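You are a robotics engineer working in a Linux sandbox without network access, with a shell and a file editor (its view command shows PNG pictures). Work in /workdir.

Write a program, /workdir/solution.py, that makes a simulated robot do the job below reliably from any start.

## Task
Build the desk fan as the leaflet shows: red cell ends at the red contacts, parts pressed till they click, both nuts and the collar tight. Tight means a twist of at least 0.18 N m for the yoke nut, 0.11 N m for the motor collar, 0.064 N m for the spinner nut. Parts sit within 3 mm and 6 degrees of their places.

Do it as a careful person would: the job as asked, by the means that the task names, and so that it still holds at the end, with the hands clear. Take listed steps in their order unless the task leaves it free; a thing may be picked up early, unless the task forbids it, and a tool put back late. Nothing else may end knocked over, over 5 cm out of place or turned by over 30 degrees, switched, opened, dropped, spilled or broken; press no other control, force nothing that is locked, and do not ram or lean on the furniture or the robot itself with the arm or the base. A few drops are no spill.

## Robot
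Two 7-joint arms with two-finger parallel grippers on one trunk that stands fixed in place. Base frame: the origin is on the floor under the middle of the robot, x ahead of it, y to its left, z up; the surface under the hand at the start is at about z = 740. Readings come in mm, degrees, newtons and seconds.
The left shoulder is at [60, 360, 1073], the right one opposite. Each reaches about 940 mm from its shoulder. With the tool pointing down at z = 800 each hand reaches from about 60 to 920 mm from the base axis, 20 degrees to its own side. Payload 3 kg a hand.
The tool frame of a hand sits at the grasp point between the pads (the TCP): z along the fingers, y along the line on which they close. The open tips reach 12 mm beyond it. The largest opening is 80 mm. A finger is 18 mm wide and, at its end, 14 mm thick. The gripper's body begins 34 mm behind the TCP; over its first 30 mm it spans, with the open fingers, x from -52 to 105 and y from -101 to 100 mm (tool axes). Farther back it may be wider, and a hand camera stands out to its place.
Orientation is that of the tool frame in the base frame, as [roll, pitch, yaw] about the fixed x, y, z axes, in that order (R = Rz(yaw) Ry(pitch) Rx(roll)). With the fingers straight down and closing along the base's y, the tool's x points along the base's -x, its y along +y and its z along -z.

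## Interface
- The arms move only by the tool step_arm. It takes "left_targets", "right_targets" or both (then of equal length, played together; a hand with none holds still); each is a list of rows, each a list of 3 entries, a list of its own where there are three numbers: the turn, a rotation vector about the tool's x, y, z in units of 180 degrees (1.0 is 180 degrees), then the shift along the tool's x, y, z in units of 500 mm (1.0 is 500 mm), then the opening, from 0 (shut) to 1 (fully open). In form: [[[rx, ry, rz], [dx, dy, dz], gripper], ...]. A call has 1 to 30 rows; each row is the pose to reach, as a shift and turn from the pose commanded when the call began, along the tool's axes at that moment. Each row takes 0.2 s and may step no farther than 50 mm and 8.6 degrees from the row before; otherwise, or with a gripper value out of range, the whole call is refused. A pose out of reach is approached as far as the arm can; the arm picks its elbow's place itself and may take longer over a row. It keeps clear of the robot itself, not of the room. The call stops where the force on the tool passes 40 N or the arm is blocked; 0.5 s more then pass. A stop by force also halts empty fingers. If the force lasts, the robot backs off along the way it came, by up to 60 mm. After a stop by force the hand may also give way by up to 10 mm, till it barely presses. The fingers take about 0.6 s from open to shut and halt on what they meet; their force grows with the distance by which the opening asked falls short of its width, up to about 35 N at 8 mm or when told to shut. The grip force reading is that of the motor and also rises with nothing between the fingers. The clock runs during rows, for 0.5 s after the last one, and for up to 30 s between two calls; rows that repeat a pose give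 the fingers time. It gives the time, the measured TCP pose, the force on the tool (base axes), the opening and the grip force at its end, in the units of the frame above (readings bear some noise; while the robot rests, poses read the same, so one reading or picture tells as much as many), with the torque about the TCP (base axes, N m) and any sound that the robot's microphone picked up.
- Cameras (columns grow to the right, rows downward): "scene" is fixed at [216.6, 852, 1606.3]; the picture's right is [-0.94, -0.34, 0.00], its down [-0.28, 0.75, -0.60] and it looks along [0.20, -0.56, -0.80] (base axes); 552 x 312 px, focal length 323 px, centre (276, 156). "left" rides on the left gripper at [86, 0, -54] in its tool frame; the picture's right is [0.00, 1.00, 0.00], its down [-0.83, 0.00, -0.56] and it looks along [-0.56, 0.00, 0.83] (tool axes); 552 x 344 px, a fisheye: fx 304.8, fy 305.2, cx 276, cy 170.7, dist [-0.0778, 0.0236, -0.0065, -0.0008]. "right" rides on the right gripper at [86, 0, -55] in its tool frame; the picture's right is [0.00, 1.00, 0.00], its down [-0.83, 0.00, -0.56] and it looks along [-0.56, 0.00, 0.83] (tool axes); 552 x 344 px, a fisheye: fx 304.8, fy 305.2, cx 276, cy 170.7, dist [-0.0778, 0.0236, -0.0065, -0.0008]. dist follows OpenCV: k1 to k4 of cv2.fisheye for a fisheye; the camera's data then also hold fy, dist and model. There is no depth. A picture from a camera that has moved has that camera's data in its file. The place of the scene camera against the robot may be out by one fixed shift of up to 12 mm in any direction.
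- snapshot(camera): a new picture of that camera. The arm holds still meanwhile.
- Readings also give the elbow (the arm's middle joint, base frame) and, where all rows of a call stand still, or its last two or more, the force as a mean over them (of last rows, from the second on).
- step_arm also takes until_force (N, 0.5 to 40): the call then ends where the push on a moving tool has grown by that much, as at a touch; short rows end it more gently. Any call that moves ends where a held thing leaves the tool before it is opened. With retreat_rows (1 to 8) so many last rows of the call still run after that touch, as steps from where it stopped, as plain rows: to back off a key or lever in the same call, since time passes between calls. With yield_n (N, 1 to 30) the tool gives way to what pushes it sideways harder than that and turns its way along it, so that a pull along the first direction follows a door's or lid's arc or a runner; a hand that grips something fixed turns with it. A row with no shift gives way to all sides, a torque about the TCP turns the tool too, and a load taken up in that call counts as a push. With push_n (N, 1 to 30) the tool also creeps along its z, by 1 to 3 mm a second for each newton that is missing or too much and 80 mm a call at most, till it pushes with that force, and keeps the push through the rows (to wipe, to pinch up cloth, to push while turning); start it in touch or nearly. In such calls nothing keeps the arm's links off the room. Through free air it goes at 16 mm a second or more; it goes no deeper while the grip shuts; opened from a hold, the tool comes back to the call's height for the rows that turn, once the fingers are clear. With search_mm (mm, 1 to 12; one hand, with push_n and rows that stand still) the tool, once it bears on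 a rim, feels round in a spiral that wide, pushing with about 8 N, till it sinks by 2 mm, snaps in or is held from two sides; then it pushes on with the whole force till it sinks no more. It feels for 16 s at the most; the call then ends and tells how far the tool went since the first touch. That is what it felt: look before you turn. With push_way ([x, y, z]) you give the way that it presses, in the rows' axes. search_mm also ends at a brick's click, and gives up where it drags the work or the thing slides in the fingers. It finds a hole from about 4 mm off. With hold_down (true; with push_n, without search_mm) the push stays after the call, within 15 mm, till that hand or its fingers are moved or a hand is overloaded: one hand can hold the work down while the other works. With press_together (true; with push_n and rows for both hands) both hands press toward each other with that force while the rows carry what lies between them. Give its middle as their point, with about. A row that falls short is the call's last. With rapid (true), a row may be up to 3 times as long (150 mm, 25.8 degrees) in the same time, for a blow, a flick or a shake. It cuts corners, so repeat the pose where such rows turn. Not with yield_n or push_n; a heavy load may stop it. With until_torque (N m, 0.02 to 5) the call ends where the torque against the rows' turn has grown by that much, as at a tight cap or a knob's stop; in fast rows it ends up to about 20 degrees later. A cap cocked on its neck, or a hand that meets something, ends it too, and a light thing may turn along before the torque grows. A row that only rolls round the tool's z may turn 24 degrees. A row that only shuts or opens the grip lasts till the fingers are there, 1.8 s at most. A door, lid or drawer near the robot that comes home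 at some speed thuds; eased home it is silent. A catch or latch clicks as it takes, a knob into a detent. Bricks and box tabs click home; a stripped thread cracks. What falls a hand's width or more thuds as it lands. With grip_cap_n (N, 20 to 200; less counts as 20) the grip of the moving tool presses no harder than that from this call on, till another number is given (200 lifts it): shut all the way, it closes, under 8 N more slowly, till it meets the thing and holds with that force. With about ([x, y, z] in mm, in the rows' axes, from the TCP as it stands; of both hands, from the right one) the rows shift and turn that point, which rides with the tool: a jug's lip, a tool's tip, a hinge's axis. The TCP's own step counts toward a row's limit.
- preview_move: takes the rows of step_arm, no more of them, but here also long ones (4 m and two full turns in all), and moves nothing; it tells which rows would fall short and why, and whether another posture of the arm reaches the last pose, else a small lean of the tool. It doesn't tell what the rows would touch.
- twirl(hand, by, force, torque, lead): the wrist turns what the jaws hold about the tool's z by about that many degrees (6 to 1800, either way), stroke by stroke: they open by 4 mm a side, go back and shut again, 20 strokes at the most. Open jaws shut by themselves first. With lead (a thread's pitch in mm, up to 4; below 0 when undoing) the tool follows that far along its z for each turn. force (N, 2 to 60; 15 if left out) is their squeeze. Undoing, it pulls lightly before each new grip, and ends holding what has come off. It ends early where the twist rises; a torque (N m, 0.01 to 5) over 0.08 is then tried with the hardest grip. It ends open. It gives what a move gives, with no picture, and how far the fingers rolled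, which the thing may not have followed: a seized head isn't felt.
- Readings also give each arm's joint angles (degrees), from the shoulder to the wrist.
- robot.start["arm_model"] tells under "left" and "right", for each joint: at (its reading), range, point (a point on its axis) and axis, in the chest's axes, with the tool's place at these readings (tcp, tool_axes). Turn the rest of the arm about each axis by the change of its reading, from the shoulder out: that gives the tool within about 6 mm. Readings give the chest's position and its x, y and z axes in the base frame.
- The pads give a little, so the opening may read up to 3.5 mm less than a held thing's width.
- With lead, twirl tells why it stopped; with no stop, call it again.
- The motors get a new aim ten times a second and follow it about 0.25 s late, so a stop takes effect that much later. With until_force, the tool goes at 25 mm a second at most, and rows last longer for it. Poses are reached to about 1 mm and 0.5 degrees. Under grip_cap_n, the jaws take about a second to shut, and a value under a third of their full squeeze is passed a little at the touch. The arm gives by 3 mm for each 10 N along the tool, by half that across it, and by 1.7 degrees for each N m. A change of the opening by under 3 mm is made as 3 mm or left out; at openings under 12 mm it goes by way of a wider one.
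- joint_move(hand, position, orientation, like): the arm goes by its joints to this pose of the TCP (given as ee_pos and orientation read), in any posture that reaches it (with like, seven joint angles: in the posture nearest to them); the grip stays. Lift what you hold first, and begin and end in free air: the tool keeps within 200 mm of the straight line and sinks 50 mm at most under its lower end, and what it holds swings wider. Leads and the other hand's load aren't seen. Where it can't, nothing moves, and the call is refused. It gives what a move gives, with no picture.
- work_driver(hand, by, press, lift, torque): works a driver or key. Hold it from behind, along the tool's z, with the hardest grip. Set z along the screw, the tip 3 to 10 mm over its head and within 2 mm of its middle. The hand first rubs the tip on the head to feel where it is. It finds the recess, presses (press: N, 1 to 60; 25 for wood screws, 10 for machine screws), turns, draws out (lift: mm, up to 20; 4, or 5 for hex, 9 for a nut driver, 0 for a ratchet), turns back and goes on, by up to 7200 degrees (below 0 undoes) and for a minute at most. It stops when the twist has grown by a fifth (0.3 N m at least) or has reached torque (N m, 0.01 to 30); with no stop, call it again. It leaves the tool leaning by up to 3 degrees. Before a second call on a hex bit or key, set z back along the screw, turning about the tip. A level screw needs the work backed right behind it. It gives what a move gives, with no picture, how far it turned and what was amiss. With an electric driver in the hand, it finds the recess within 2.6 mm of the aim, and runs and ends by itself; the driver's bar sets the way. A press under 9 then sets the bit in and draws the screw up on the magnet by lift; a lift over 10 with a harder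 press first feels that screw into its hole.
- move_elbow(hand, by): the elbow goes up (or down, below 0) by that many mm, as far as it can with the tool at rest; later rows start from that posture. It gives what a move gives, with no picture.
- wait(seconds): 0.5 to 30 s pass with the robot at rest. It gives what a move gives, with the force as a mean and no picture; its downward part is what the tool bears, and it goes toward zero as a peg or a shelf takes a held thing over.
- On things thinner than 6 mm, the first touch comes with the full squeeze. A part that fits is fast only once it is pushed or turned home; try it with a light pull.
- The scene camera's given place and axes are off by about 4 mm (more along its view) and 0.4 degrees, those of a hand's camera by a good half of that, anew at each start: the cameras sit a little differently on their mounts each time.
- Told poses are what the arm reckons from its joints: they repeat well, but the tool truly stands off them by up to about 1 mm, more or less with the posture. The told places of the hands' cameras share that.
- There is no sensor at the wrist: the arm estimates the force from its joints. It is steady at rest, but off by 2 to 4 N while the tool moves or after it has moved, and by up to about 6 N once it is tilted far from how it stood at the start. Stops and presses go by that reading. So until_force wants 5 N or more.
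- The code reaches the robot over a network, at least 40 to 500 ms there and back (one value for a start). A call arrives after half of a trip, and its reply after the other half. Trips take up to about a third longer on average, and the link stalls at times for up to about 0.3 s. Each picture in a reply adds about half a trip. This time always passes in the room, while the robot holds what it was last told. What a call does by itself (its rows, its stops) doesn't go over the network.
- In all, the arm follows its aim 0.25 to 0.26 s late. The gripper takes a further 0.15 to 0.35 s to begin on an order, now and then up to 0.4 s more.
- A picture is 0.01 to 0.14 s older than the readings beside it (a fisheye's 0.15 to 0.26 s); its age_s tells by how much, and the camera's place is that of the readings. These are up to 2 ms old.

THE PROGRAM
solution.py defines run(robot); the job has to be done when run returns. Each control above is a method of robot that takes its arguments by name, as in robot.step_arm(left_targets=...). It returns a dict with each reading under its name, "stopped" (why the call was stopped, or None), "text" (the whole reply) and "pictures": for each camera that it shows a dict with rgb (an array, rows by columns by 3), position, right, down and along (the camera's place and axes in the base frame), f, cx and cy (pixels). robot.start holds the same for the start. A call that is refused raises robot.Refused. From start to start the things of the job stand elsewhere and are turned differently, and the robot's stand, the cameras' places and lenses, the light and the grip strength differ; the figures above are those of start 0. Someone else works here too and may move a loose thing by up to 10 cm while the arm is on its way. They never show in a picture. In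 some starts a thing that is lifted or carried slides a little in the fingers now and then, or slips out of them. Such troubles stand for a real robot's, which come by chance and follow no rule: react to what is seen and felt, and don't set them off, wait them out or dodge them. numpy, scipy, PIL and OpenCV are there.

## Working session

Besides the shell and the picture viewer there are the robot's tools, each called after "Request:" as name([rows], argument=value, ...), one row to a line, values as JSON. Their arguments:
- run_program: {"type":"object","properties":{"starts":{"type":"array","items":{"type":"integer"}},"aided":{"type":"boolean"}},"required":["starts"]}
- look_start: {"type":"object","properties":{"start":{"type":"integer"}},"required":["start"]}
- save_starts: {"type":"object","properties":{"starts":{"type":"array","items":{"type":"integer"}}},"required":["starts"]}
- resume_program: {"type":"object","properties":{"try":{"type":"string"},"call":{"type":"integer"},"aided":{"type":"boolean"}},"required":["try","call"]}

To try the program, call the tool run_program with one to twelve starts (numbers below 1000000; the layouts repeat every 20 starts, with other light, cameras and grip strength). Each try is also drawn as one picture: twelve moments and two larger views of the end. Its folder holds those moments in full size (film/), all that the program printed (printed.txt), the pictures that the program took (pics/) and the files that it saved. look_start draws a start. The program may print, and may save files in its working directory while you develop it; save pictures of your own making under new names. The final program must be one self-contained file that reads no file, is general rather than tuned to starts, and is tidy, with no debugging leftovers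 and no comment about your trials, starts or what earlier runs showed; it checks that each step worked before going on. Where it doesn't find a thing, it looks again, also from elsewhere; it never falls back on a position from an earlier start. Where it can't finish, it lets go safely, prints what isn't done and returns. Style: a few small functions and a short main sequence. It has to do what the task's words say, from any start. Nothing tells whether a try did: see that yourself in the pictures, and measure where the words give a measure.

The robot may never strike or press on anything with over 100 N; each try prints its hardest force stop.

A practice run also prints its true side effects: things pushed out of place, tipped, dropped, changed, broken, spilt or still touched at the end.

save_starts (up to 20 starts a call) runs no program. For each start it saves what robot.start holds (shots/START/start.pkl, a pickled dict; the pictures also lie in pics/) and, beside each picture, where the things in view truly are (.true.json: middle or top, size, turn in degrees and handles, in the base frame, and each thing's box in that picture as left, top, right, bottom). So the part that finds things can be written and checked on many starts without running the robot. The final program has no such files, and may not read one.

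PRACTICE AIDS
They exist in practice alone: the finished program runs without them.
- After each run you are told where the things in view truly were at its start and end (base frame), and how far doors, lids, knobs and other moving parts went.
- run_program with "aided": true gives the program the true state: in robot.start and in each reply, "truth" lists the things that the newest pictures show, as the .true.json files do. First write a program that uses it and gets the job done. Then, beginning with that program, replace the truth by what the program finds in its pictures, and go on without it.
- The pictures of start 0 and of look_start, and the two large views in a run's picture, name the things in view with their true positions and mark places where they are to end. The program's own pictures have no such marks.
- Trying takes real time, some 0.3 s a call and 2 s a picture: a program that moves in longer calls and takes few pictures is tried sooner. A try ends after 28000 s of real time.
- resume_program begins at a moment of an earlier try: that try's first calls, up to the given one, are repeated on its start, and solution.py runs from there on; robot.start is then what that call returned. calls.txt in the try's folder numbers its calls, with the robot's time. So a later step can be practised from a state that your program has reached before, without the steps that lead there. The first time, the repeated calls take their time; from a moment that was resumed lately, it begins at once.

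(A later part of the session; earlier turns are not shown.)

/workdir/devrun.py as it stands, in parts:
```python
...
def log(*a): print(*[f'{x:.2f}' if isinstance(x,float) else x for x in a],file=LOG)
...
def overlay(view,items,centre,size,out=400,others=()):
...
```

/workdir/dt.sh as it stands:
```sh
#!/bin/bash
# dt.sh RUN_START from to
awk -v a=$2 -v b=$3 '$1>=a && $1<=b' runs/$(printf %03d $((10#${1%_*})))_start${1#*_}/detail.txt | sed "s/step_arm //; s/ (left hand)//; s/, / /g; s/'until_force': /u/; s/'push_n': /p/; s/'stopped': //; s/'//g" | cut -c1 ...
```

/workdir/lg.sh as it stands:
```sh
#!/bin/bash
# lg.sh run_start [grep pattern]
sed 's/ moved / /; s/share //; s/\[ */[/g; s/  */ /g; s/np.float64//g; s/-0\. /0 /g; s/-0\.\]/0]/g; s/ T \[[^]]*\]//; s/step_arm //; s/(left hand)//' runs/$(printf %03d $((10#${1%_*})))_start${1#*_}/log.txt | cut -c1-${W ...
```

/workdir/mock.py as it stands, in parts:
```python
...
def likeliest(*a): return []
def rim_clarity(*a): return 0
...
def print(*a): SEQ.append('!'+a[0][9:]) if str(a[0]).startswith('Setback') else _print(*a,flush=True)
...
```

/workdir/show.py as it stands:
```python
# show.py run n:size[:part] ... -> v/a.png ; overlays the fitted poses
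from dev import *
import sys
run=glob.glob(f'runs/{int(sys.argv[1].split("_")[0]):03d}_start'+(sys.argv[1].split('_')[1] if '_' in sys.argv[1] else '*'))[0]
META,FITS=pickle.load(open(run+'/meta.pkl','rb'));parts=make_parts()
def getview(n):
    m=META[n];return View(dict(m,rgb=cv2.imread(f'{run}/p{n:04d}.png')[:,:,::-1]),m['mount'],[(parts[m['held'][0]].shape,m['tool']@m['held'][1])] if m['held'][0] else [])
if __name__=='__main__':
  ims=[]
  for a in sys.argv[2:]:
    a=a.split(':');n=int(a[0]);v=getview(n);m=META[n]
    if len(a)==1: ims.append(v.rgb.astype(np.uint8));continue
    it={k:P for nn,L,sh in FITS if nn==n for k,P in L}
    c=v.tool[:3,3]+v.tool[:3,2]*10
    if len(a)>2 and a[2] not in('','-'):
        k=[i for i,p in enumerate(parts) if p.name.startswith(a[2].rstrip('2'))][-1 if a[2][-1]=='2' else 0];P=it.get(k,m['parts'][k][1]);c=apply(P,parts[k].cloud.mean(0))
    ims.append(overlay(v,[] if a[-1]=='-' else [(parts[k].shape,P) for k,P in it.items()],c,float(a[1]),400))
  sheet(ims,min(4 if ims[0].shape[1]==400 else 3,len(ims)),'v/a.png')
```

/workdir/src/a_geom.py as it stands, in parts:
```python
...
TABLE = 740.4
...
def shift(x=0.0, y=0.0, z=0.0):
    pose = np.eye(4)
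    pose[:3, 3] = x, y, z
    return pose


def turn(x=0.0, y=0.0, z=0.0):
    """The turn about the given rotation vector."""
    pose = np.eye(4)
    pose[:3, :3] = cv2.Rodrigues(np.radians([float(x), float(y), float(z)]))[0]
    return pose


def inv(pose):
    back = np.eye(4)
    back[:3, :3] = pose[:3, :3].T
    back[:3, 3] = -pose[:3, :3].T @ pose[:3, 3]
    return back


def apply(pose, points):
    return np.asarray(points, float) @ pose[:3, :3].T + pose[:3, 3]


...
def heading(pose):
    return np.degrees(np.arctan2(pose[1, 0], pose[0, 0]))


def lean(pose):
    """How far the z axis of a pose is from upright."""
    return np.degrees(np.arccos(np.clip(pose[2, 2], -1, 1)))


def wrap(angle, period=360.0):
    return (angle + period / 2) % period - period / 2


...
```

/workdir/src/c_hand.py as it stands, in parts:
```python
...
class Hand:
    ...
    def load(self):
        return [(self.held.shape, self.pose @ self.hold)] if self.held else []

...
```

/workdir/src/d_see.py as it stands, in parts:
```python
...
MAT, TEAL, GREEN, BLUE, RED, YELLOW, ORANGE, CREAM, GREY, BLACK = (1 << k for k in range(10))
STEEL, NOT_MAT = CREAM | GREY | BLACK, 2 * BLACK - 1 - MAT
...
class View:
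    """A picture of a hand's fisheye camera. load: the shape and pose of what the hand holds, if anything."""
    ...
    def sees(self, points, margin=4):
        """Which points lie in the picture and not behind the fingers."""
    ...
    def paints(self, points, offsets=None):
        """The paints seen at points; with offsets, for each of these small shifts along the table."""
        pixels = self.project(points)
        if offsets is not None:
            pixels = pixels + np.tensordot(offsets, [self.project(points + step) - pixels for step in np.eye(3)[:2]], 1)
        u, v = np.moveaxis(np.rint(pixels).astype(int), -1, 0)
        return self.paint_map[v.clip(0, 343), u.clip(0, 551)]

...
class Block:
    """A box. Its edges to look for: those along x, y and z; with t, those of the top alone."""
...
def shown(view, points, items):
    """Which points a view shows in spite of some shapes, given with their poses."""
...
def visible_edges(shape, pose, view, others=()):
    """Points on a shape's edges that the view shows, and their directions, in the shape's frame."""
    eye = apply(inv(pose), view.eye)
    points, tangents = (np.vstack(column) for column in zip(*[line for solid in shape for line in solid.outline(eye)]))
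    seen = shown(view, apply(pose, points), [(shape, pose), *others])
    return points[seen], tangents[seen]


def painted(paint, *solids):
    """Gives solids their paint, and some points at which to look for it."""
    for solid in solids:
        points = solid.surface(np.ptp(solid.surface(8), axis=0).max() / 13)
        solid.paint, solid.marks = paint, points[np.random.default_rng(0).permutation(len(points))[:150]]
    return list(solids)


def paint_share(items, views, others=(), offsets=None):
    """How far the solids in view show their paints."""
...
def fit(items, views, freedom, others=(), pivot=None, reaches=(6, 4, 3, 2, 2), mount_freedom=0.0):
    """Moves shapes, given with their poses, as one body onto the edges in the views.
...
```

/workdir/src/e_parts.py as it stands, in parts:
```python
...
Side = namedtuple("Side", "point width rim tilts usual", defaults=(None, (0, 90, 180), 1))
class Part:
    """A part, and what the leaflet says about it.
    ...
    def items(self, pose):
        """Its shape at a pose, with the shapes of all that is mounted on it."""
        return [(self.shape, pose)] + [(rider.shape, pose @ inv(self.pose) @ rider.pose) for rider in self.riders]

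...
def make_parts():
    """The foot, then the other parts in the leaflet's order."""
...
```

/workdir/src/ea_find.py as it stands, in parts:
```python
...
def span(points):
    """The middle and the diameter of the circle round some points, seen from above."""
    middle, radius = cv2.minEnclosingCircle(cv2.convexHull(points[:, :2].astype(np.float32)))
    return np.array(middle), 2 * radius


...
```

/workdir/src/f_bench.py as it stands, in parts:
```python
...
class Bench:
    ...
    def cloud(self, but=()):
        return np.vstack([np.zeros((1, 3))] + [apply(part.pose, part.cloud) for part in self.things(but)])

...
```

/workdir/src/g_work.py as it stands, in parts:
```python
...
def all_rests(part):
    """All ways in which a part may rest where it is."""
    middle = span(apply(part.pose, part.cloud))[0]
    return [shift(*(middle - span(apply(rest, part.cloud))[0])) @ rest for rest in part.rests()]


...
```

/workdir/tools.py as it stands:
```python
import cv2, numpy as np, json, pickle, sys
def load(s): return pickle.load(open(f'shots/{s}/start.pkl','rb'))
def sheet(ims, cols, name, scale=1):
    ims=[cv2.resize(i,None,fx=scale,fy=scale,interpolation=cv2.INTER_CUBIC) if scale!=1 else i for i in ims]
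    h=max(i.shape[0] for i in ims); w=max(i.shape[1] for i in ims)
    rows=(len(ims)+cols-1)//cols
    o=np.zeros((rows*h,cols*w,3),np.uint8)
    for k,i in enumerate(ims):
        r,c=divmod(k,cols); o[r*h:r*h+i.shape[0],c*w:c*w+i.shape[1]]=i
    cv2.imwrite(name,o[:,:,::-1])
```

```bash
cd /workdir && export OMP_NUM_THREADS=1 && cat > yw.py <<'EOF'
# yw.py STARTS: fits of the fan at many yaws in the tightening pictures of run 040 -> data/yw_S.pkl
import sys,re
S=sys.argv[1:]
from dev import *
parts=make_parts()
for s in S:
    d=f'runs/040_start{s}';M,F=pickle.load(open(d+'/meta.pkl','rb'));out=[]
    ns=[int(m[1]) for l in open(d+'/log.txt') for m in [re.match(r'\s+fit tighten (\d+) (collar|spinner|yoke nut)',l)] if m]
    ns=ns[2:18:8]+ns[18::2]
    for n in ns:
        m=M[n];t=[t for t in m['truth'] if t['name']=='desk fan foot']
        if not t: continue
        v=View(dict(m,rgb=cv2.imread(f'{d}/p{n:04d}.png')[:,:,::-1]),m['mount'])
        it=[(parts[k].shape,P) for nn,L,sh in F if nn==n and L[0][0]==0 for k,P in L];F0=it[0][1];rows=[]
        for a in np.arange(-76,80,6.):
            T=shift(*F0[:3,3])@turn(z=t[0]['yaw']+a)@inv(F0);items=[(sh,T@P) for sh,P in it]
            mo,e=fit(items,[v],(3,3,0,0,0,3),reaches=(12,8,5,3,2))
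            cnt=sum(len(visible_edges(sh,P,v,items[:j]+items[j+1:])[0]) for j,(sh,P) in enumerate(items))
            rows.append((wrap(heading(mo@items[0][1])-t[0]['yaw']),e,cnt,float(paint_share([(sh,mo@P) for sh,P in items],[v]))))
        out.append((s,n,len(it),np.array(rows)))
    pickle.dump(out,open(f'data/yw_{s}.pkl','wb'))
EOF
(python3 yw.py 92 93 94 > /tmp/m1.txt 2>&1 &) ; (python3 yw.py 95 97 99 > /tmp/m2.txt 2>&1 &)
W=170 ./lg.sh 40_93 | grep -B7 -A3 'foot is not'; echo; W=170 ./lg.sh 40_95 | grep -B12 -A6 'no way to grip'; grep -n 'passed\|40 N' runs/040_start95/log.txt | cut -c1-200
```

```text
 fit pick 1113 guard 0.88 [-0.1 0 0. ] [0 0 0.] 
 fit pick 1113 guard 0.72 [0. 0.2 0.5] [0 0 0.] z-0.5 
 fit pick 1118 guard 0.69 [0 -0.2 0 ] [0. 0 0.] z-0.5 
 width 40.50
 fit regard 1121 guard 0.70 [-0.2 -0.1 0.5] [0 -0.1 0. ] 
 fit regard 1123 guard 0.84 [0 0 0.5] [0. -0.2 0 ] 
 fit line_up 1121 foot 16 0.22 [0.1 -0.1 0 ] [0. 0. 0] z+0.0 err [0.7 -0.2 0.4] y16.2
!! Setback: the foot is not where it should be
 # 1126 {'stopped': 'row 10 : the held thing left the tool'}
!! Setback: the guard slipped out of the fingers
== state before guard call 1155 t 2152.50

 fit pick 860 cap 0.61 [0.1 -0.1 0.1] [0 0. 0.2] z+1.5 err [0.5 0.5 -1.6] y0.3
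 width 30.30
 fit regard 863 cap 0.64 [0. -0.1 -0.2] [0. 0. 0.] err [0.1 0.9 -1. ] y0.3
 fit regard 865 cap 0.61 [0. 0 0.1] [0 0 0.] err [0.6 0.7 -1. ] y0.2
 fit line_up 863 foot 10 0.54 [-0.2 -0.1 -0.2] [0 0. -0.1] z+0.2 err [-0.1 0.6 0.2] y-1.6
 # 868 {'stopped': 'row 1 : touch', 'heard': 'snap'}
 gap cap 0.25 [0 0.2] 0.11 [-2.3 2.1 -1.5] 1
 pressed cap 0.15 [-6.6 4.3 11.7] 1
 fit follow_foot 875 foot 11 0.61 [0.1 -0.3 -0.6] [0 0 0.2] z+0.8 err [1. 0.3 -0.4] y-1.5
== state before cap call 877 t 1744.10
 fit inspect 880 cap 0.60 [-4.6 0.7 -7.2] [-101.8 75.2 126.6] err [4. -2.5 3.9] y-0.2 tilt90
 fit inspect 880 cap 0.61 [0 0. -0.2] [0. 0. 0.1] z+0.2 err [4. -2.5 3.7] y-0.1 tilt90
!! Setback: there is no way to grip the cap
== state before cap call 914 t 1809.80
 fit inspect 916 foot 11 0.50 [-0.1 -1.1 0 ] [0 0. -0.2] err [0.8 0.3 0.4] y-1.4
 fit inspect 916 foot 11 0.57 [0.1 0 -0.8] [0. 0. 0.] z+0.8 err [0.9 0.3 -0.4] y-1.4
 fit inspect 922 cap 0.63 [-1.2 -1.1 0. ] [0. 0. -2.4] err [1.1 -0.2 0.6] y-0.5 tilt90
 fit inspect 922 cap 0.57 [0. 0 -1.] [0. 0. -0.1] z+1.0 err [1.1 -0.2 -0.4] y-0.6 tilt90
 pick cap right tilt -30 -30 stage 1 [634. -106.]
65:   # 220 step_arm {'stopped': 'row 1 (left hand): the force on the tool passed its limit at 40 N (the readings are from after the stop)'}
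```

```bash
cd /workdir && W=170 ./lg.sh 40_95 | sed -n 52,72p; ./dt.sh 40_95 216 224; echo; W=170 ./lg.sh 40_97 | grep -B24 -A8 'does not go in'; echo; W=150 ./lg.sh 40_95 | grep -E 'gap (yoke|motor) [-0-9]|regard [0-9]+ (yoke|motor) 0'
```

```text
== state before cell call 188 t 412.20
 fit inspect 190 cell 0.75 [-0.9 1.8 4.3] [0 0. 0.] err [-0.7 0.3 -0.1] y0.1 tilt8
 fit inspect 190 cell 0.73 [0.2 0. -0.6] [0 0. 0] z-3.7 err [-0.5 0.3 -0.7] y0.1 tilt8
 pick cell left tilt 15 15 stage 0 [514. 278.]
 fit pick 196 cell 0.77 [-0.1 0.3 0. ] [0. 0. -0.1] err [-0.6 0.7 -0.1] y-0.1 tilt8
 fit pick 196 cell 0.86 [0.2 -0.2 -0.7] [0. 0 -0.1] z-3.6 err [-0.4 0.4 -0.8] y-0.2 tilt8
 fit pick 201 cell 0.83 [0 0. 0] [0. 0 0.1] z-3.6 err [0.6 0.4 -0.8] y-0.3 tilt9
 width 64.00
 fit inspect 210 cell 0.58 [0.2 -0.2 0. ] [0. 0. -0.4] err [0.2 0.8 0.6] y-0.3 tilt11
 fit inspect 210 cell 0.87 [0.1 -0.1 -1.1] [0 0. 0.4] z+1.1 err [0.3 0.7 -0.5] y0.1 tilt11
 pick cell left tilt 0 0 stage 0 home
 fit pick 216 cell 0.75 [-0.2 -0.8 0 ] [0. 0 0.2] err [0.1 -0.1 0.6] y0.3 tilt11
 fit pick 216 cell 0.89 [0.1 0.7 -0.9] [0 0. 0] z+0.9 err [0.2 0.6 -0.3] y0.3 tilt11
 # 220 {'stopped': 'row 1 : the force on the tool passed its limit at 40 N (the readings are from after the stop)'}
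 fit pick 221 cell 0.88 [0.2 0.4 0.2] [0 0. -0.1] z+1.1 err [-0.1 0.3 -0.5] y0.4 tilt11
 width 64.00
 fit regard 224 cell 0.64 [0 0. -0.3] [0 0 0.] err [0.4 1.6 -0.5] y0.2 tilt11
 fit regard 226 cell 0.65 [0 0.3 0.2] [0 0 0.] err [0.1 1.2 -1. ] y0.7 tilt11
 fit line_up 224 foot 2 0.68 [0.2 0. -0.4] [0. 0. 0.2] z+0.4 err [0.9 0.5 0. ] y0.0
 gap cell 0.56 [0.2 0. ] 0.19 [-3.3 0.9 0.2] 0
 touch cell 4.91 [-1.1 0.1 -0.4] 0
217 468.4 l 2 {u9} [514.7 277.8 769.5] [180.0 0.1 -84.7] F [-1.4 -0.4 -0.8] T [0.01 -0.34 0.03] w 75.1 0.0 
218 470.1 l 5 {u9} [514.0 276.5 762.9] [180.0 0.1 -84.8] F [-2.2 -0.4 0.9] T [-0.01 -0.13 0.07] w 75.1 0.0 
220 471.8 l 1  [514.1 276.5 763.1] [179.9 0.1 -84.8] F [-1.6 1.0 -0.9] T [-0.08 -0.19 0.08] w 64.0 37.8 {row 1: the force on the tool passed its limit at 40 N (the readin
222 473.1 l 1  [513.6 277.2 793.5] [179.8 0.1 -84.7] F [-1.1 -0.4 -1.5] T [-0.15 -0.16 -0.13] w 64.0 37.2 
223 478.4 l 22  [431.7 156.1 846.9] [179.9 0.1 133.0] F [-0.3 0.9 -1.4] T [-0.04 0.08 0.12] w 64.0 37.2 

 pick cap left tilt 0 0 stage 0 home
 fit pick 736 cap 0.41 [-0.7 -0.4 0 ] [0. 0 0.3] err [-108.9 137.2 3.9] y-4.2 tilt90
 fit pick 736 cap 0.32 [0.3 0.3 0 ] [0 0. 0.2] z+0.0 err [-108.6 137.5 3.9] y-3.9 tilt90
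 fit pick 741 cap 0.30 [0 -1.1 0 ] [0 0. 0] z-0.0 err [-108.8 136.4 3.9] y-3.9 tilt90
 width 30.70
 fit regard 744 cap 0.29 [0 0. 3.7] [0. 0. 0] err [-187.9 328.7 194.1] y-21.4 tilt90
 fit regard 746 cap 0.28 [0 0 -0.1] [0 0. 0.] err [-188.8 328.6 147.9] y-21.5 tilt90
 fit line_up 744 foot 10 0.48 [-0.2 0.1 -0.1] [0. 0 -0.2] z+0.1 err [-1.1 -0.1 0.3] y-1.7
 gap cap 16.56 [0.4 0.1] 0.01 [-2.7 0.6 7.7] 0
 fit regard 752 cap 0.30 [0. 0. 0.1] [0 0.5 0 ] err [-187.3 329.7 193.4] y-22.0 tilt90
 fit regard 754 cap 0.30 [0 0 0.1] [0 0.8 0 ] err [-187.9 328.6 147.7] y-21.5 tilt90
 fit line_up 752 foot 10 0.46 [0.1 0.2 -0.1] [0 0 0.2] z+0.2 err [-1. 0.1 0.2] y-1.5
 gap cap 16.33 [0.6 -0.5] 0.17 [-3.9 0.2 7.7] 0
 fit regard 760 cap 0.31 [0 0.1 -0.3] [0 1.9 0. ] err [-188.4 328.8 193.7] y-21.2 tilt90
 fit regard 762 cap 0.27 [0. 0. 0.1] [0. 0.3 0 ] err [-188.1 329.3 146.9] y-21.7 tilt90
 fit line_up 760 foot 10 0.45 [0.1 0.1 0 ] [0. 0 0] z+0.2 err [-0.8 0.2 0.2] y-1.5
 gap cap 15.64 [0.1 0.8] 0.26 [-3.3 1.1 7.3] 0
 fit regard 767 cap 0.33 [0. 0 0.3] [0 1.2 0. ] err [-187.9 329.4 193.4] y-21.3 tilt90
 fit regard 769 cap 0.27 [0 0. 0.] [0 -0.7 0. ] err [-188.2 329.2 146.4] y-21.4 tilt90
 fit line_up 767 foot 10 0.47 [0.2 -0.1 0 ] [0 0 0.] z+0.2 err [-0.7 0.1 0.2] y-1.5
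 gap cap 15.45 [0.9 0.4] 0.40 [-2.1 1.3 7.3] 0
 fit regard 775 cap 0.33 [0. 0. 0] [0. 0.4 0. ] err [-187.5 328.8 193.7] y-21.5 tilt90
 fit regard 777 cap 0.34 [0 0.1 -0.5] [0. 7.9 -0.1] err [-187.7 329.8 147.4] y-21.9 tilt90
 fit line_up 775 foot 10 0.48 [-0.1 0. 0 ] [0. 0 0.] z+0.3 err [-0.8 0.1 0.1] y-1.5
!! Setback: the cap does not go in
== state before cap call 815 t 1541.90
 fit inspect 817 foot 10 0.57 [-0.4 0.1 0 ] [0. 0 -0.4] err [-1. 0. 0.1] y-1.7
 fit inspect 817 foot 10 0.61 [0.1 0 -0.4] [0. 0 0.] z+0.6 err [-1. 0 -0.2] y-1.7
 fit inspect 822 cap 0.62 [-0.6 -0.5 0 ] [0 0 0.3] err [-0.7 0.2 0.6] y-1.4 tilt90
 fit inspect 822 cap 0.64 [0.3 -0.2 -0.8] [0 0. 0.4] z+0.8 err [-0.4 0 -0.2] y-1.0 tilt90
 pick cap right tilt -30 48 stage 1 [586. 278.]
 fit pick 828 cap 0.77 [-1.1 -0.4 0 ] [0. 0. 0.4] err [-1.5 -0.5 0.6] y-0.5 tilt90
 fit pick 828 cap 0.69 [1.1 0.7 -1.1] [0. 0 0.2] z+1.1 err [-0.3 0.1 -0.5] y-0.4 tilt90

 fit regard 391 yoke 0.76 [0 0. 0.1] [0 -0.3 0. ] err [0.5 0.2 -1.8] y-0.5
 fit regard 393 yoke 0.74 [0 0.1 -0.1] [-0.1 -0.4 0. ] err [0.5 0.7 -2.8] y-0.4
 fit regard 402 yoke 0.69 [0. -0.3 0.4] [0.1 1.7 -0.1] err [0 0.2 -2.7] y-0.4 tilt2
 gap yoke 9.54 [-1.8 1.1] 1.90 [-1.5 -1.1 -1.8] 0
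 fit regard 404 yoke 0.76 [0 0 -0.1] [0. -0.3 0 ] err [0.8 0.4 -2. ] y-0.3 tilt1
 fit regard 406 yoke 0.72 [0. -0.1 0.2] [0 0.6 0 ] err [0.7 0.7 -1.6] y-0.4 tilt1
 fit regard 413 yoke 0.64 [0 0.5 -0.6] [-0.1 3.1 0.1] err [0.4 0.6 -2.4] y-0.3 tilt4
 gap yoke 12.05 [-1.7 1.8] 3.41 [-1.8 -0.3 -0.2] 0
 fit regard 415 yoke 0.73 [0 -0.3 -0.1] [0 0.5 0 ] err [0.2 0.5 -1.9] y0.2 tilt1
 fit regard 417 yoke 0.65 [0 0. 0.] [0 -0.4 0 ] err [0.4 0.6 -2.3] y0.2 tilt1
 fit regard 422 yoke 0.72 [0 0 0.2] [0 1.7 0 ] err [0.8 0.2 -1.9] y0.1 tilt2
 gap yoke 9.42 [-0.8 1.1] 1.34 [-2.8 -0.3 0.1] 0
 fit regard 424 yoke 0.73 [0 0.2 0.1] [0 -0.2 0 ] err [0.5 0.5 -2. ] y-0.4 tilt1
 fit regard 426 yoke 0.69 [0 -0.1 -0.1] [0. -0.2 0 ] err [0.3 0.4 -2.8] y-0.3 tilt1
 fit regard 433 yoke 0.69 [0. 0.1 0. ] [0 2.9 0 ] err [0.3 0.1 -2.8] y-0.3 tilt3
 gap yoke 10.56 [-1.1 2.5] 2.67 [0.1 -1.6 -3.1] 0
 fit regard 435 yoke 0.68 [0 0. -0.2] [0 -0.1 0. ] err [0.4 0.4 -2.1] y0.2 tilt1
 fit regard 437 yoke 0.72 [0 -0.1 0.1] [0. 0.2 0 ] err [0.2 -0.1 -2. ] y0.2 tilt1
 fit regard 447 yoke 0.60 [0. 0. -0.2] [0 3.3 0 ] err [0. -0.2 -2.4] y0.3 tilt4
 gap yoke 10.11 [-1.6 1.7] 3.51 [-1.6 0.1 -2.8] 0
 fit regard 449 yoke 0.69 [0 -0.1 -0.5] [0 -0.2 0. ] err [0.3 -0.3 -2. ] y0.4
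 fit regard 451 yoke 0.70 [0. 0. 0.2] [0 0.6 0. ] err [0.5 0.7 -1.6] y0.4
 fit regard 457 yoke 0.66 [0. 0.1 0.7] [0 -0.2 0 ] err [1. 0.1 -2.4] y-0.3
 gap yoke 0.17 [0.4 -0.5] 0.12 [-1.1 -0.9 3. ] 0
 fit regard 1031 motor 0.76 [0 0 -0.3] [0 -0.1 0. ] err [0.6 1.1 0 ]
 fit regard 1033 motor 0.79 [0 -0.3 -0.2] [0 0 0.] err [0.4 1. 0.5]
 gap motor 15.09 [0.1 0.9] 0.18 [-5.7 6.8 7.9] 0
 fit regard 1040 motor 0.77 [0 0.3 0.2] [0. -2.8 0 ] err [0.1 0.6 0.9] tilt3
 fit regard 1042 motor 0.81 [0. 0 0.4] [0. -0.2 0 ] err [0.6 1.2 0.4]
 gap motor 15.99 [0.2 -0.5] 0.25 [-5.6 3.8 8.8] 0
 fit regard 1048 motor 0.76 [0 0.1 -0.1] [0. -2.1 0 ] err [0.4 0.9 -0.2] tilt3
 fit regard 1050 motor 0.82 [0 0.1 0. ] [0.1 -0.6 0 ] err [0.9 1.1 0.4] tilt1
 gap motor 0.94 [0. 1.] 0.14 [-1.6 1.4 1.3] 0
```

```bash
cd /workdir && export OMP_NUM_THREADS=1 && W=150 ./lg.sh 40_97 | grep -B12 'fit pick 736 cap 0.41' | head -12; python3 - <<'EOF'
import sys
sys.argv=['x','40_95']
from show import *
ims=[]
for s,ns,k in ((95,(880,882,884),None),(97,(728,730,732,734,736,741),None)):
    d=f'runs/040_start{s}';M,F=pickle.load(open(d+'/meta.pkl','rb'))
    for n in [n for n in ns if n in M] if s==95 else sorted(n for n in M if 727<n<742):
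        m=M[n];v=View(dict(m,rgb=cv2.imread(f'{d}/p{n:04d}.png')[:,:,::-1]),m['mount'])
        it=[(parts[k],P) for nn,L,sh in F if nn==n for k,P in L][-1:]
        if it: p,P=it[0];ims.append(overlay(v,[(p.shape,P)],apply(P,p.cloud.mean(0)),70,300));print(s,n,lean(P))
sheet(ims,4,'v/a.png')
EOF
```

```text
 fit regard 707 drum 0.64 [-0.1 0 0.1] [0.1 -0.1 0. ] err [-0.1 -0.5 -1.4] y-0.8
 fit line_up 705 foot 9 0.49 [-0.2 0.1 0.1] [0. 0. -0.2] z-0.1 err [-0.1 0 0.5] y-1.6
 fit regard 714 drum 0.64 [0 -0.1 -0.5] [0. 0. 0.] err [0 -0.4 -1.2] y-0.8
 gap drum -0.14 [0.1 -0.4] 0.09 [-0.9 -0.9 0.8] 0
 touch drum 1.87 [-0.5 -1.1 2.9] 0
 # 723 {'heard': 'snap'}
 pressed drum 0.17 [-7.5 4.3 23.8] 1
 fit follow_foot 726 foot 10 0.60 [0.3 -0.2 -0.4] [0. 0 0.1] z+0.3 err [-0.9 -0.2 0.1] y-1.5
== state before cap call 728 t 1414.90
 fit inspect 730 cap 0.28 [5.3 2.3 -7.2] [-19.6 -87.9 -4.7] err [-108. 137.6 3.9] y-4.6 tilt90
 fit inspect 730 cap 0.21 [-0.1 0. 0 ] [0. 0. 0.] z+0.0 err [-108.2 137.6 3.9] y-4.5 tilt90
 pick cap left tilt 0 0 stage 0 home
95 880 1.2074182697257333e-06
95 882 1.2074182697257333e-06
95 884 1.2074182697257333e-06
97 728 2.0419295754930057e-05
97 730 0.0
97 732 0.0
97 734 0.0
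97 736 0.0
97 739 0.0
97 741 0.0
```

View /workdir/v/a.png

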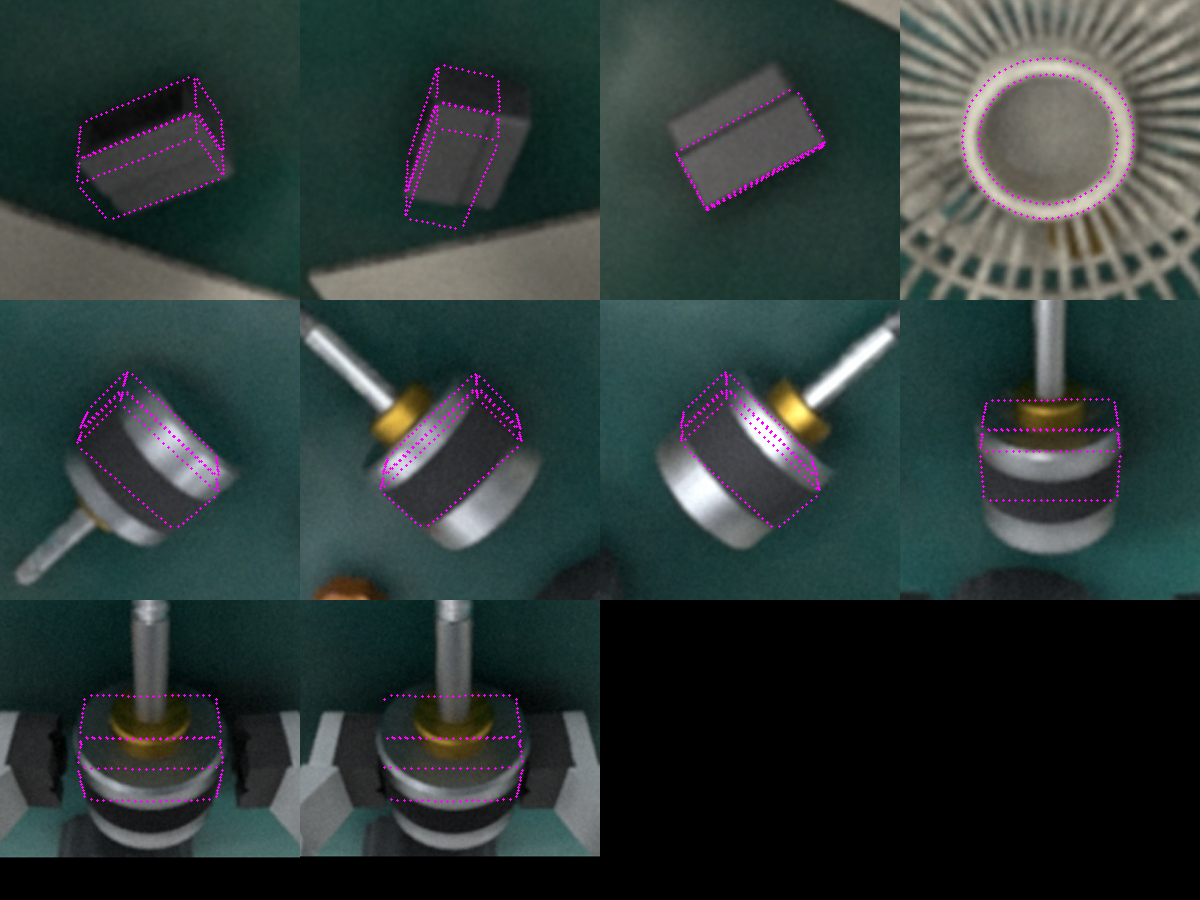

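```bash
cd /workdir && export OMP_NUM_THREADS=1 && cat /tmp/m1.txt /tmp/m2.txt; ls data/yw_*; python3 - <<'EOF'
import glob,re,collections,numpy as np,pickle
D=collections.defaultdict(list)
for f in glob.glob('runs/040_*/log.txt'):
    last=None
    for l in open(f):
        m=re.match(r'\s+fit (inspect|pick|regard|line_up|follow_foot|confirm) (\d+) ([a-z ]+?) +(\d*) ?share (\S+)',l)
        if m:
            key=(m[1],m[2]);first=key!=last;last=key
            if first: D[m[1],m[3]].append(float(m[5]))
for w in ('inspect','pick','regard','line_up','follow_foot','confirm'):
    print(w,'; '.join(f"{k[1]} {' '.join('%d'%(100*x) for x in sorted(v)[:3])}|{100*np.median(v):.0f}" for k,v in D.items() if k[0]==w))
EOF
```

```text
data/yw_92.pkl
data/yw_95.pkl
inspect board 52 55 56|62; cell 52 53 56|74; weight 57 71 71|75; cover 90 95 95|95; button 0 60 61|63; knob 26 70 71|73; yoke 51 53 56|57; yoke nut 61 62 63|64; drum 56 67 68|68; cap 28 44 46|57; motor 34 44 46|56; collar 60 67 68|68; rotor 48 54 55|56; spinner nut 54 62 67|68; foot 45 50 55|56; guard 86 89 89|90; badge 59 75 77|78
pick board 36 44 44|56; cell 60 62 67|82; weight 64 64 64|68; cover 60 62 62|82; button 31 52 52|58; knob 0 68 69|74; yoke 51 55 55|60; yoke nut 62 63 63|66; drum 51 53 56|60; cap 28 30 35|64; motor 47 48 51|57; collar 69 75 76|78; rotor 61 64 69|74; spinner nut 52 62 65|68; guard 59 59 61|72; badge 49 68 70|81
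regard board 46 54 55|62; cell 56 63 63|76; weight 44 55 60|66; cover 59 76 76|84; button 49 63 69|72; knob 64 70 70|74; yoke 60 64 64|73; yoke nut 56 56 59|62; drum 56 60 61|64; cap 27 27 28|60; motor 75 76 76|79; collar 59 62 64|72; rotor 67 69 70|74; spinner nut 62 64 65|72; guard 70 70 76|80; badge 65 65 68|69
line_up foot 22 26 27|57
follow_foot foot 27 30 31|56
confirm weight 56 60 64|66; yoke 45 46 46|48; yoke nut 64 64 66|67; collar 60 66 66|66; rotor 46 48 48|48; spinner nut 57 62 62|62
```

```bash
cd /workdir && export OMP_NUM_THREADS=1 && for s in 92 93 94 95 97 99; do W=120 ./lg.sh 40_$s 'fit (inspect|pick) [0-9]+ (motor|board|button|knob|cap) 0\.[23]' | sed "s/^/$s/"; done | grep -v '^97.* cap'; cat > cp.py <<'EOF'
# cp.py: all cap inspections of runs 39, 40: best score of each attitude with some models
from dev import *
import re
cases=[]
for d in sorted(glob.glob('runs/039_*')+glob.glob('runs/040_*')):
    M,F=pickle.load(open(d+'/meta.pkl','rb'));last=None
    for l in open(d+'/log.txt'):
        m=re.match(r'\s+fit inspect (\d+) cap',l)
        if m and m[1]!=last:
            last=m[1];n=int(last);ns=sorted(k for k in M if n<=k)[:3]
            P=[P for nn,L,sh in F if nn==n for k,P in L][-1];c=apply(P,(0,0,11))
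            ts=[t for k in ns for t in M[k]['truth'] if t['name']=='pivot cap' and np.hypot(*(c[:2]-t['centre'][:2]))<12]
            if ts and ns[2]-n<9: cases.append((d,[dict(M[k],rgb=cv2.imread(f'{d}/p{k:04d}.png')[:,:,::-1]) for k in ns],ts[0]))
print(len(cases),sum(t['tilt']>45 for _,_,t in cases));pickle.dump(cases,open('data/caps.pkl','wb'))
EOF
python3 cp.py
```

```text
92 fit pick 317 button 0.38 [0 0 -0.1] [0 0 0.] z+0.1 err [0.8 -0.4 -0.2]
92 fit pick 322 button 0.31 [0. -0.3 0.1] [0 0 0.] z+0.1 err [1.7 -0.7 -0.2] tilt1
94 fit inspect 294 knob 0.26 [0.3 -0.6 0 ] [0. 0. 0.] err [-55. -72. 0.4]
94 fit inspect 294 knob 0.26 [0. -0.1 -0.2] [0. 0. 0.] z+0.2 err [-54.9 -72.1 0.3]
95 fit pick 86 board 0.36 [1.2 -0.2 0 ] [0 0. -2.2] err [1. -0.2 -0.1] y-1.9 tilt101
95 fit pick 932 cap 0.35 [0 -2.3 0 ] [0. 0 -0.3] z+1.4 err [3. 1.9 -1.8] y-41.9 tilt91
95 fit inspect 999 motor 0.34 [0.6 -1. 0 ] [0 0 0.8] err [-0.2 0 0.3] tilt90
99 fit pick 732 cap 0.29 [0.1 -0.6 0. ] [0 0 0.5] z+0.5 err [-2. 1.9 -0.9] y-18.0 tilt89
59 33
```

```bash
cd /workdir && export OMP_NUM_THREADS=1 && cat > cp2.py <<'EOF'
from dev import *
import time
cases=pickle.load(open('data/caps.pkl','rb'))
def cap(a,b,w=7.2):
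    return Part("cap", painted(STEEL, Block((-15.5, 15.5), (-w, w), (0, a)), Block((-15.1, 15.1), (-w+.3, w-.3), (a, b))), spins=(0,180),
                 side=Side((0, 0, 16), 31, Block((-12.2, 12.2), (-4.2, 4.2), (0, 0), "xy"), usual=2))
def halo(p,pose,views):
    c=apply(pose,p.cloud);mid,size=span(c);r=size/2+25
    g=np.stack(np.meshgrid(*[np.arange(-r,r,1.5)]*2,0),-1).reshape(-1,3)+np.r_[mid,TABLE];a=b=0
    for v in views:
        s=shown(v,g,[(p.shape,pose)]);hid=v.sees(g)&~s;n=int(np.sqrt(len(g)));H=hid.reshape(n,n)
        ring=(ndimage.binary_dilation(H,iterations=3)&~ndimage.binary_dilation(H,iterations=1)).ravel()&s
        a+=(v.paints(g[ring])&MAT>0).sum();b+=ring.sum()
    return a/max(b,1)
dims=eval(sys.argv[1]);p=cap(*dims);out=[]
for d,ms,t in cases:
    views=[View(m,m['mount']) for m in ms];p.pose=shift(t['centre'][0]+1,t['centre'][1]-1,TABLE);rows=[]
    for st in likeliest(p,all_rests(p),views,9,16):
        mo,e=fit(p.items(st),views,(5,5,0,0,0,5),reaches=(14,9,5,3,2));P=mo@st
        rows.append((lean(P),wrap(heading(P)-t['yaw']),np.hypot(*(apply(P,(0,0,11))[:2]-t['centre'][:2])),e,float(paint_share(p.items(P),views)),halo(p,P,views),rim_clarity(p,P,views)))
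    out.append((d,t['tilt'],np.array(rows)))
pickle.dump(out,open(f'data/cp_{dims[1]}.pkl','wb'))
EOF
sleep 200; ls data/yw_*; top -bn1 | grep python | wc -l
```

```text
data/yw_92.pkl
data/yw_93.pkl
data/yw_94.pkl
data/yw_95.pkl
data/yw_97.pkl
data/yw_99.pkl
1
```

```bash
cd /workdir && export OMP_NUM_THREADS=1 && (python3 cp2.py '(12.9,21)' > /tmp/m1.txt 2>&1 &) ; (python3 cp2.py '(14,22.2)' > /tmp/m2.txt 2>&1 &) ; python3 - <<'EOF'
import pickle,glob,numpy as np
C=[c for f in sorted(glob.glob('data/yw_*')) for c in pickle.load(open(f,'rb'))]
print(len(C))
R={'now':lambda e,n,p:e*np.sqrt(p),'e':lambda e,n,p:e,'ev.2':lambda e,n,p:(e-.2)*n,'ev.3':lambda e,n,p:(e-.3)*n,'ev.1':lambda e,n,p:(e-.1)*n,'ev.2p':lambda e,n,p:(e-.2)*n*np.sqrt(p),'ev0p':lambda e,n,p:e*n*np.sqrt(p),'ev.2p4':lambda e,n,p:(e-.2)*n*p**.25,'sq':lambda e,n,p:e*np.sqrt(n*p)}
for k,f in R.items():
    mg=[]
    for s,n,cnt,r in C:
        sc=f(r[:,1],r[:,2],r[:,3]);ok=np.abs(r[:,0])<2.5
        mg.append((sc[ok].max()/sc[~ok].max() if ok.any() else 0,s,n))
    mg.sort();print(k,sum(m[0]<1 for m in mg),' '.join(f'{a:.2f}@{s}:{n}' for a,s,n in mg[:6]),'med %.2f'%np.median([m[0] for m in mg]))
EOF
```

```text
53
now 2 0.92@93:1103 0.99@93:1069 1.02@99:1201 1.03@93:977 1.05@92:1199 1.05@99:1177 med 1.19
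e 0 1.00@93:1103 1.05@93:1069 1.06@95:1314 1.07@92:1199 1.07@99:1201 1.08@99:1177 med 1.16
ev.2 0 1.09@95:1148 1.12@94:933 1.13@92:975 1.16@97:1070 1.21@97:1212 1.21@99:985 med 1.39
ev.3 0 1.21@95:1148 1.22@92:975 1.29@97:1212 1.31@93:1069 1.32@97:1070 1.33@93:963 med 1.53
ev.1 0 1.00@94:933 1.03@95:1148 1.03@92:975 1.05@97:1070 1.07@94:961 1.11@99:985 med 1.28
ev.2p 0 1.23@92:975 1.23@92:993 1.23@93:1069 1.25@93:945 1.28@95:1148 1.29@93:1103 med 1.48
ev0p 0 1.14@92:993 1.15@92:975 1.15@95:1148 1.16@93:945 1.17@93:1069 1.19@92:1199 med 1.32
ev.2p4 0 1.18@92:975 1.18@95:1148 1.23@92:993 1.24@93:1069 1.25@93:945 1.27@93:963 med 1.43
sq 0 1.09@93:1103 1.14@92:993 1.15@93:1069 1.16@93:945 1.17@99:985 1.17@92:975 med 1.27
```

```bash
cd /workdir && export OMP_NUM_THREADS=1 && pkill -f cp2.py; sed -i 's/rim_clarity(p,P,views)))/rim_clarity(p,P,views),sum(len(visible_edges(p.shape,P,v)[0]) for v in views)))/' cp2.py && (timeout 560 python3 cp2.py '(12.9,21)' > /tmp/m1.txt 2>&1 & timeout 560 python3 cp2.py '(14,22.2)' > /tmp/m2.txt 2>&1; wait); cat /tmp/m1.txt /tmp/m2.txt; cat > cp3.py <<'EOF'
import pickle,glob,numpy as np
R={'now':lambda e,p,h,n:e*np.sqrt(p),'ep':lambda e,p,h,n:e*p,'ev.25p':lambda e,p,h,n:(e-.25)*n*np.sqrt(p),'ev.25P':lambda e,p,h,n:(e-.25)*n*p,'halo':lambda e,p,h,n:e*np.sqrt(p)*h,'halo2':lambda e,p,h,n:e*p*h*h}
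for f in sorted(glob.glob('data/cp_*')):
  C=pickle.load(open(f,'rb'));print(f)
  for k,fn in R.items():
    mg=[];me=[];rim=[]
    for i,(d,t,r) in enumerate(C):
        sc=fn(r[:,3],r[:,4],r[:,5],r[:,7]);ok=(np.abs(r[:,0]-t)<30)&(r[:,2]<3)
        mg.append((sc[ok].max()/max(sc[np.abs(r[:,0]-t)>30].max(initial=0),1e-3) if ok.any() else 0,i,t))
        if t>45 and ok.any():
            a=ok&(np.abs(r[:,1])<=90);b=ok&~a;me.append(round(sc[a].max(initial=0)/max(sc[b].max(initial=0),1e-3),2))
    mg.sort();print(' ',k,sum(m[0]<1 for m in mg),' '.join(f'{a:.2f}@{i}:{t:.0f}' for a,i,t in mg[:6]),'med %.2f'%np.median([m[0] for m in mg]), 'ends',sorted(min(x,9) for x in me)[:8],sorted(min(x,9) for x in me)[-3:])
EOF
python3 cp3.py
```

```text
data/cp_21.pkl
  now 2 0.94@45:90 0.96@0:90 1.01@6:90 1.10@12:90 1.11@15:90 1.13@20:90 med 1.95 ends [np.float64(0.49), np.float64(0.57), np.float64(0.66), np.float64(0.68), np.float64(0.7), np.float64(0.91), np.float64(0.91), np.float64(0.92)] [np.float64(1.59), np.float64(1.76), np.float64(1.95)]
  ep 2 0.95@45:90 0.98@0:90 1.04@6:90 1.15@15:90 1.15@12:90 1.16@20:90 med 2.07 ends [np.float64(0.49), np.float64(0.57), np.float64(0.67), np.float64(0.7), np.float64(0.7), np.float64(0.91), np.float64(0.91), np.float64(0.91)] [np.float64(1.58), np.float64(1.76), np.float64(1.98)]
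  ev.25p 2 0.83@45:90 0.85@0:90 1.05@6:90 1.11@12:90 1.16@15:90 1.20@20:90 med 4.05 ends [np.float64(0.14), np.float64(0.27), np.float64(0.39), np.float64(0.4), np.float64(0.43), np.float64(0.82), np.float64(0.85), np.float64(0.87)] [np.float64(2.89), np.float64(4.27), 9]
  ev.25P 2 0.83@45:90 0.87@0:90 1.08@6:90 1.16@12:90 1.21@15:90 1.24@20:90 med 4.13 ends [np.float64(0.14), np.float64(0.27), np.float64(0.4), np.float64(0.41), np.float64(0.43), np.float64(0.82), np.float64(0.85), np.float64(0.86)] [np.float64(2.88), np.float64(4.33), 9]
  halo 0 1.13@45:90 1.25@0:90 1.35@6:90 1.45@14:90 1.50@12:90 1.56@15:90 med 2.32 ends [np.float64(0.48), np.float64(0.56), np.float64(0.66), np.float64(0.7), np.float64(0.71), np.float64(0.89), np.float64(0.91), np.float64(0.91)] [np.float64(1.6), np.float64(1.76), np.float64(2.04)]
  halo2 0 1.37@45:90 1.59@14:90 1.64@0:90 1.88@6:90 2.12@12:90 2.15@10:90 med 2.83 ends [np.float64(0.48), np.float64(0.56), np.float64(0.67), np.float64(0.71), np.float64(0.73), np.float64(0.88), np.float64(0.9), np.float64(0.91)] [np.float64(1.6), np.float64(1.76), np.float64(2.18)]
data/cp_22.2.pkl
  now 0 1.10@48:0 1.11@45:90 1.21@46:90 1.23@0:90 1.24@38:90 1.27@1:0 med 1.84 ends [np.float64(0.63), np.float64(0.65), np.float64(0.67), np.float64(0.68), np.float64(0.68), np.float64(0.71), np.float64(0.72), np.float64(0.76)] [np.float64(1.63), np.float64(1.64), np.float64(2.36)]
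  ep 0 1.10@45:90 1.18@46:90 1.21@48:0 1.26@38:90 1.26@0:90 1.31@57:90 med 2.02 ends [np.float64(0.65), np.float64(0.65), np.float64(0.68), np.float64(0.68), np.float64(0.68), np.float64(0.72), np.float64(0.72), np.float64(0.77)] [np.float64(1.65), np.float64(1.65), np.float64(2.48)]
  ev.25p 0 1.13@45:90 1.22@48:0 1.29@0:90 1.44@38:90 1.48@57:90 1.49@46:90 med 5.15 ends [np.float64(0.31), np.float64(0.39), np.float64(0.47), np.float64(0.49), np.float64(0.53), np.float64(0.53), np.float64(0.54), np.float64(0.57)] [np.float64(3.24), np.float64(3.26), 9]
  ev.25P 0 1.11@45:90 1.33@0:90 1.34@48:0 1.45@46:90 1.47@38:90 1.51@57:90 med 5.53 ends [np.float64(0.32), np.float64(0.39), np.float64(0.47), np.float64(0.5), np.float64(0.53), np.float64(0.54), np.float64(0.54), np.float64(0.58)] [np.float64(3.27), np.float64(3.27), 9]
  halo 0 1.12@48:0 1.33@1:0 1.34@45:90 1.62@0:90 1.67@41:0 1.67@14:90 med 2.26 ends [np.float64(0.64), np.float64(0.66), np.float64(0.67), np.float64(0.68), np.float64(0.68), np.float64(0.7), np.float64(0.72), np.float64(0.76)] [np.float64(1.62), np.float64(1.63), np.float64(2.85)]
  halo2 0 1.24@48:0 1.60@45:90 1.62@1:0 1.84@14:90 2.04@23:0 2.04@41:0 med 2.98 ends [np.float64(0.67), np.float64(0.67), np.float64(0.68), np.float64(0.68), np.float64(0.68), np.float64(0.71), np.float64(0.72), np.float64(0.77)] [np.float64(1.6), np.float64(1.64), np.float64(3.62)]
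```

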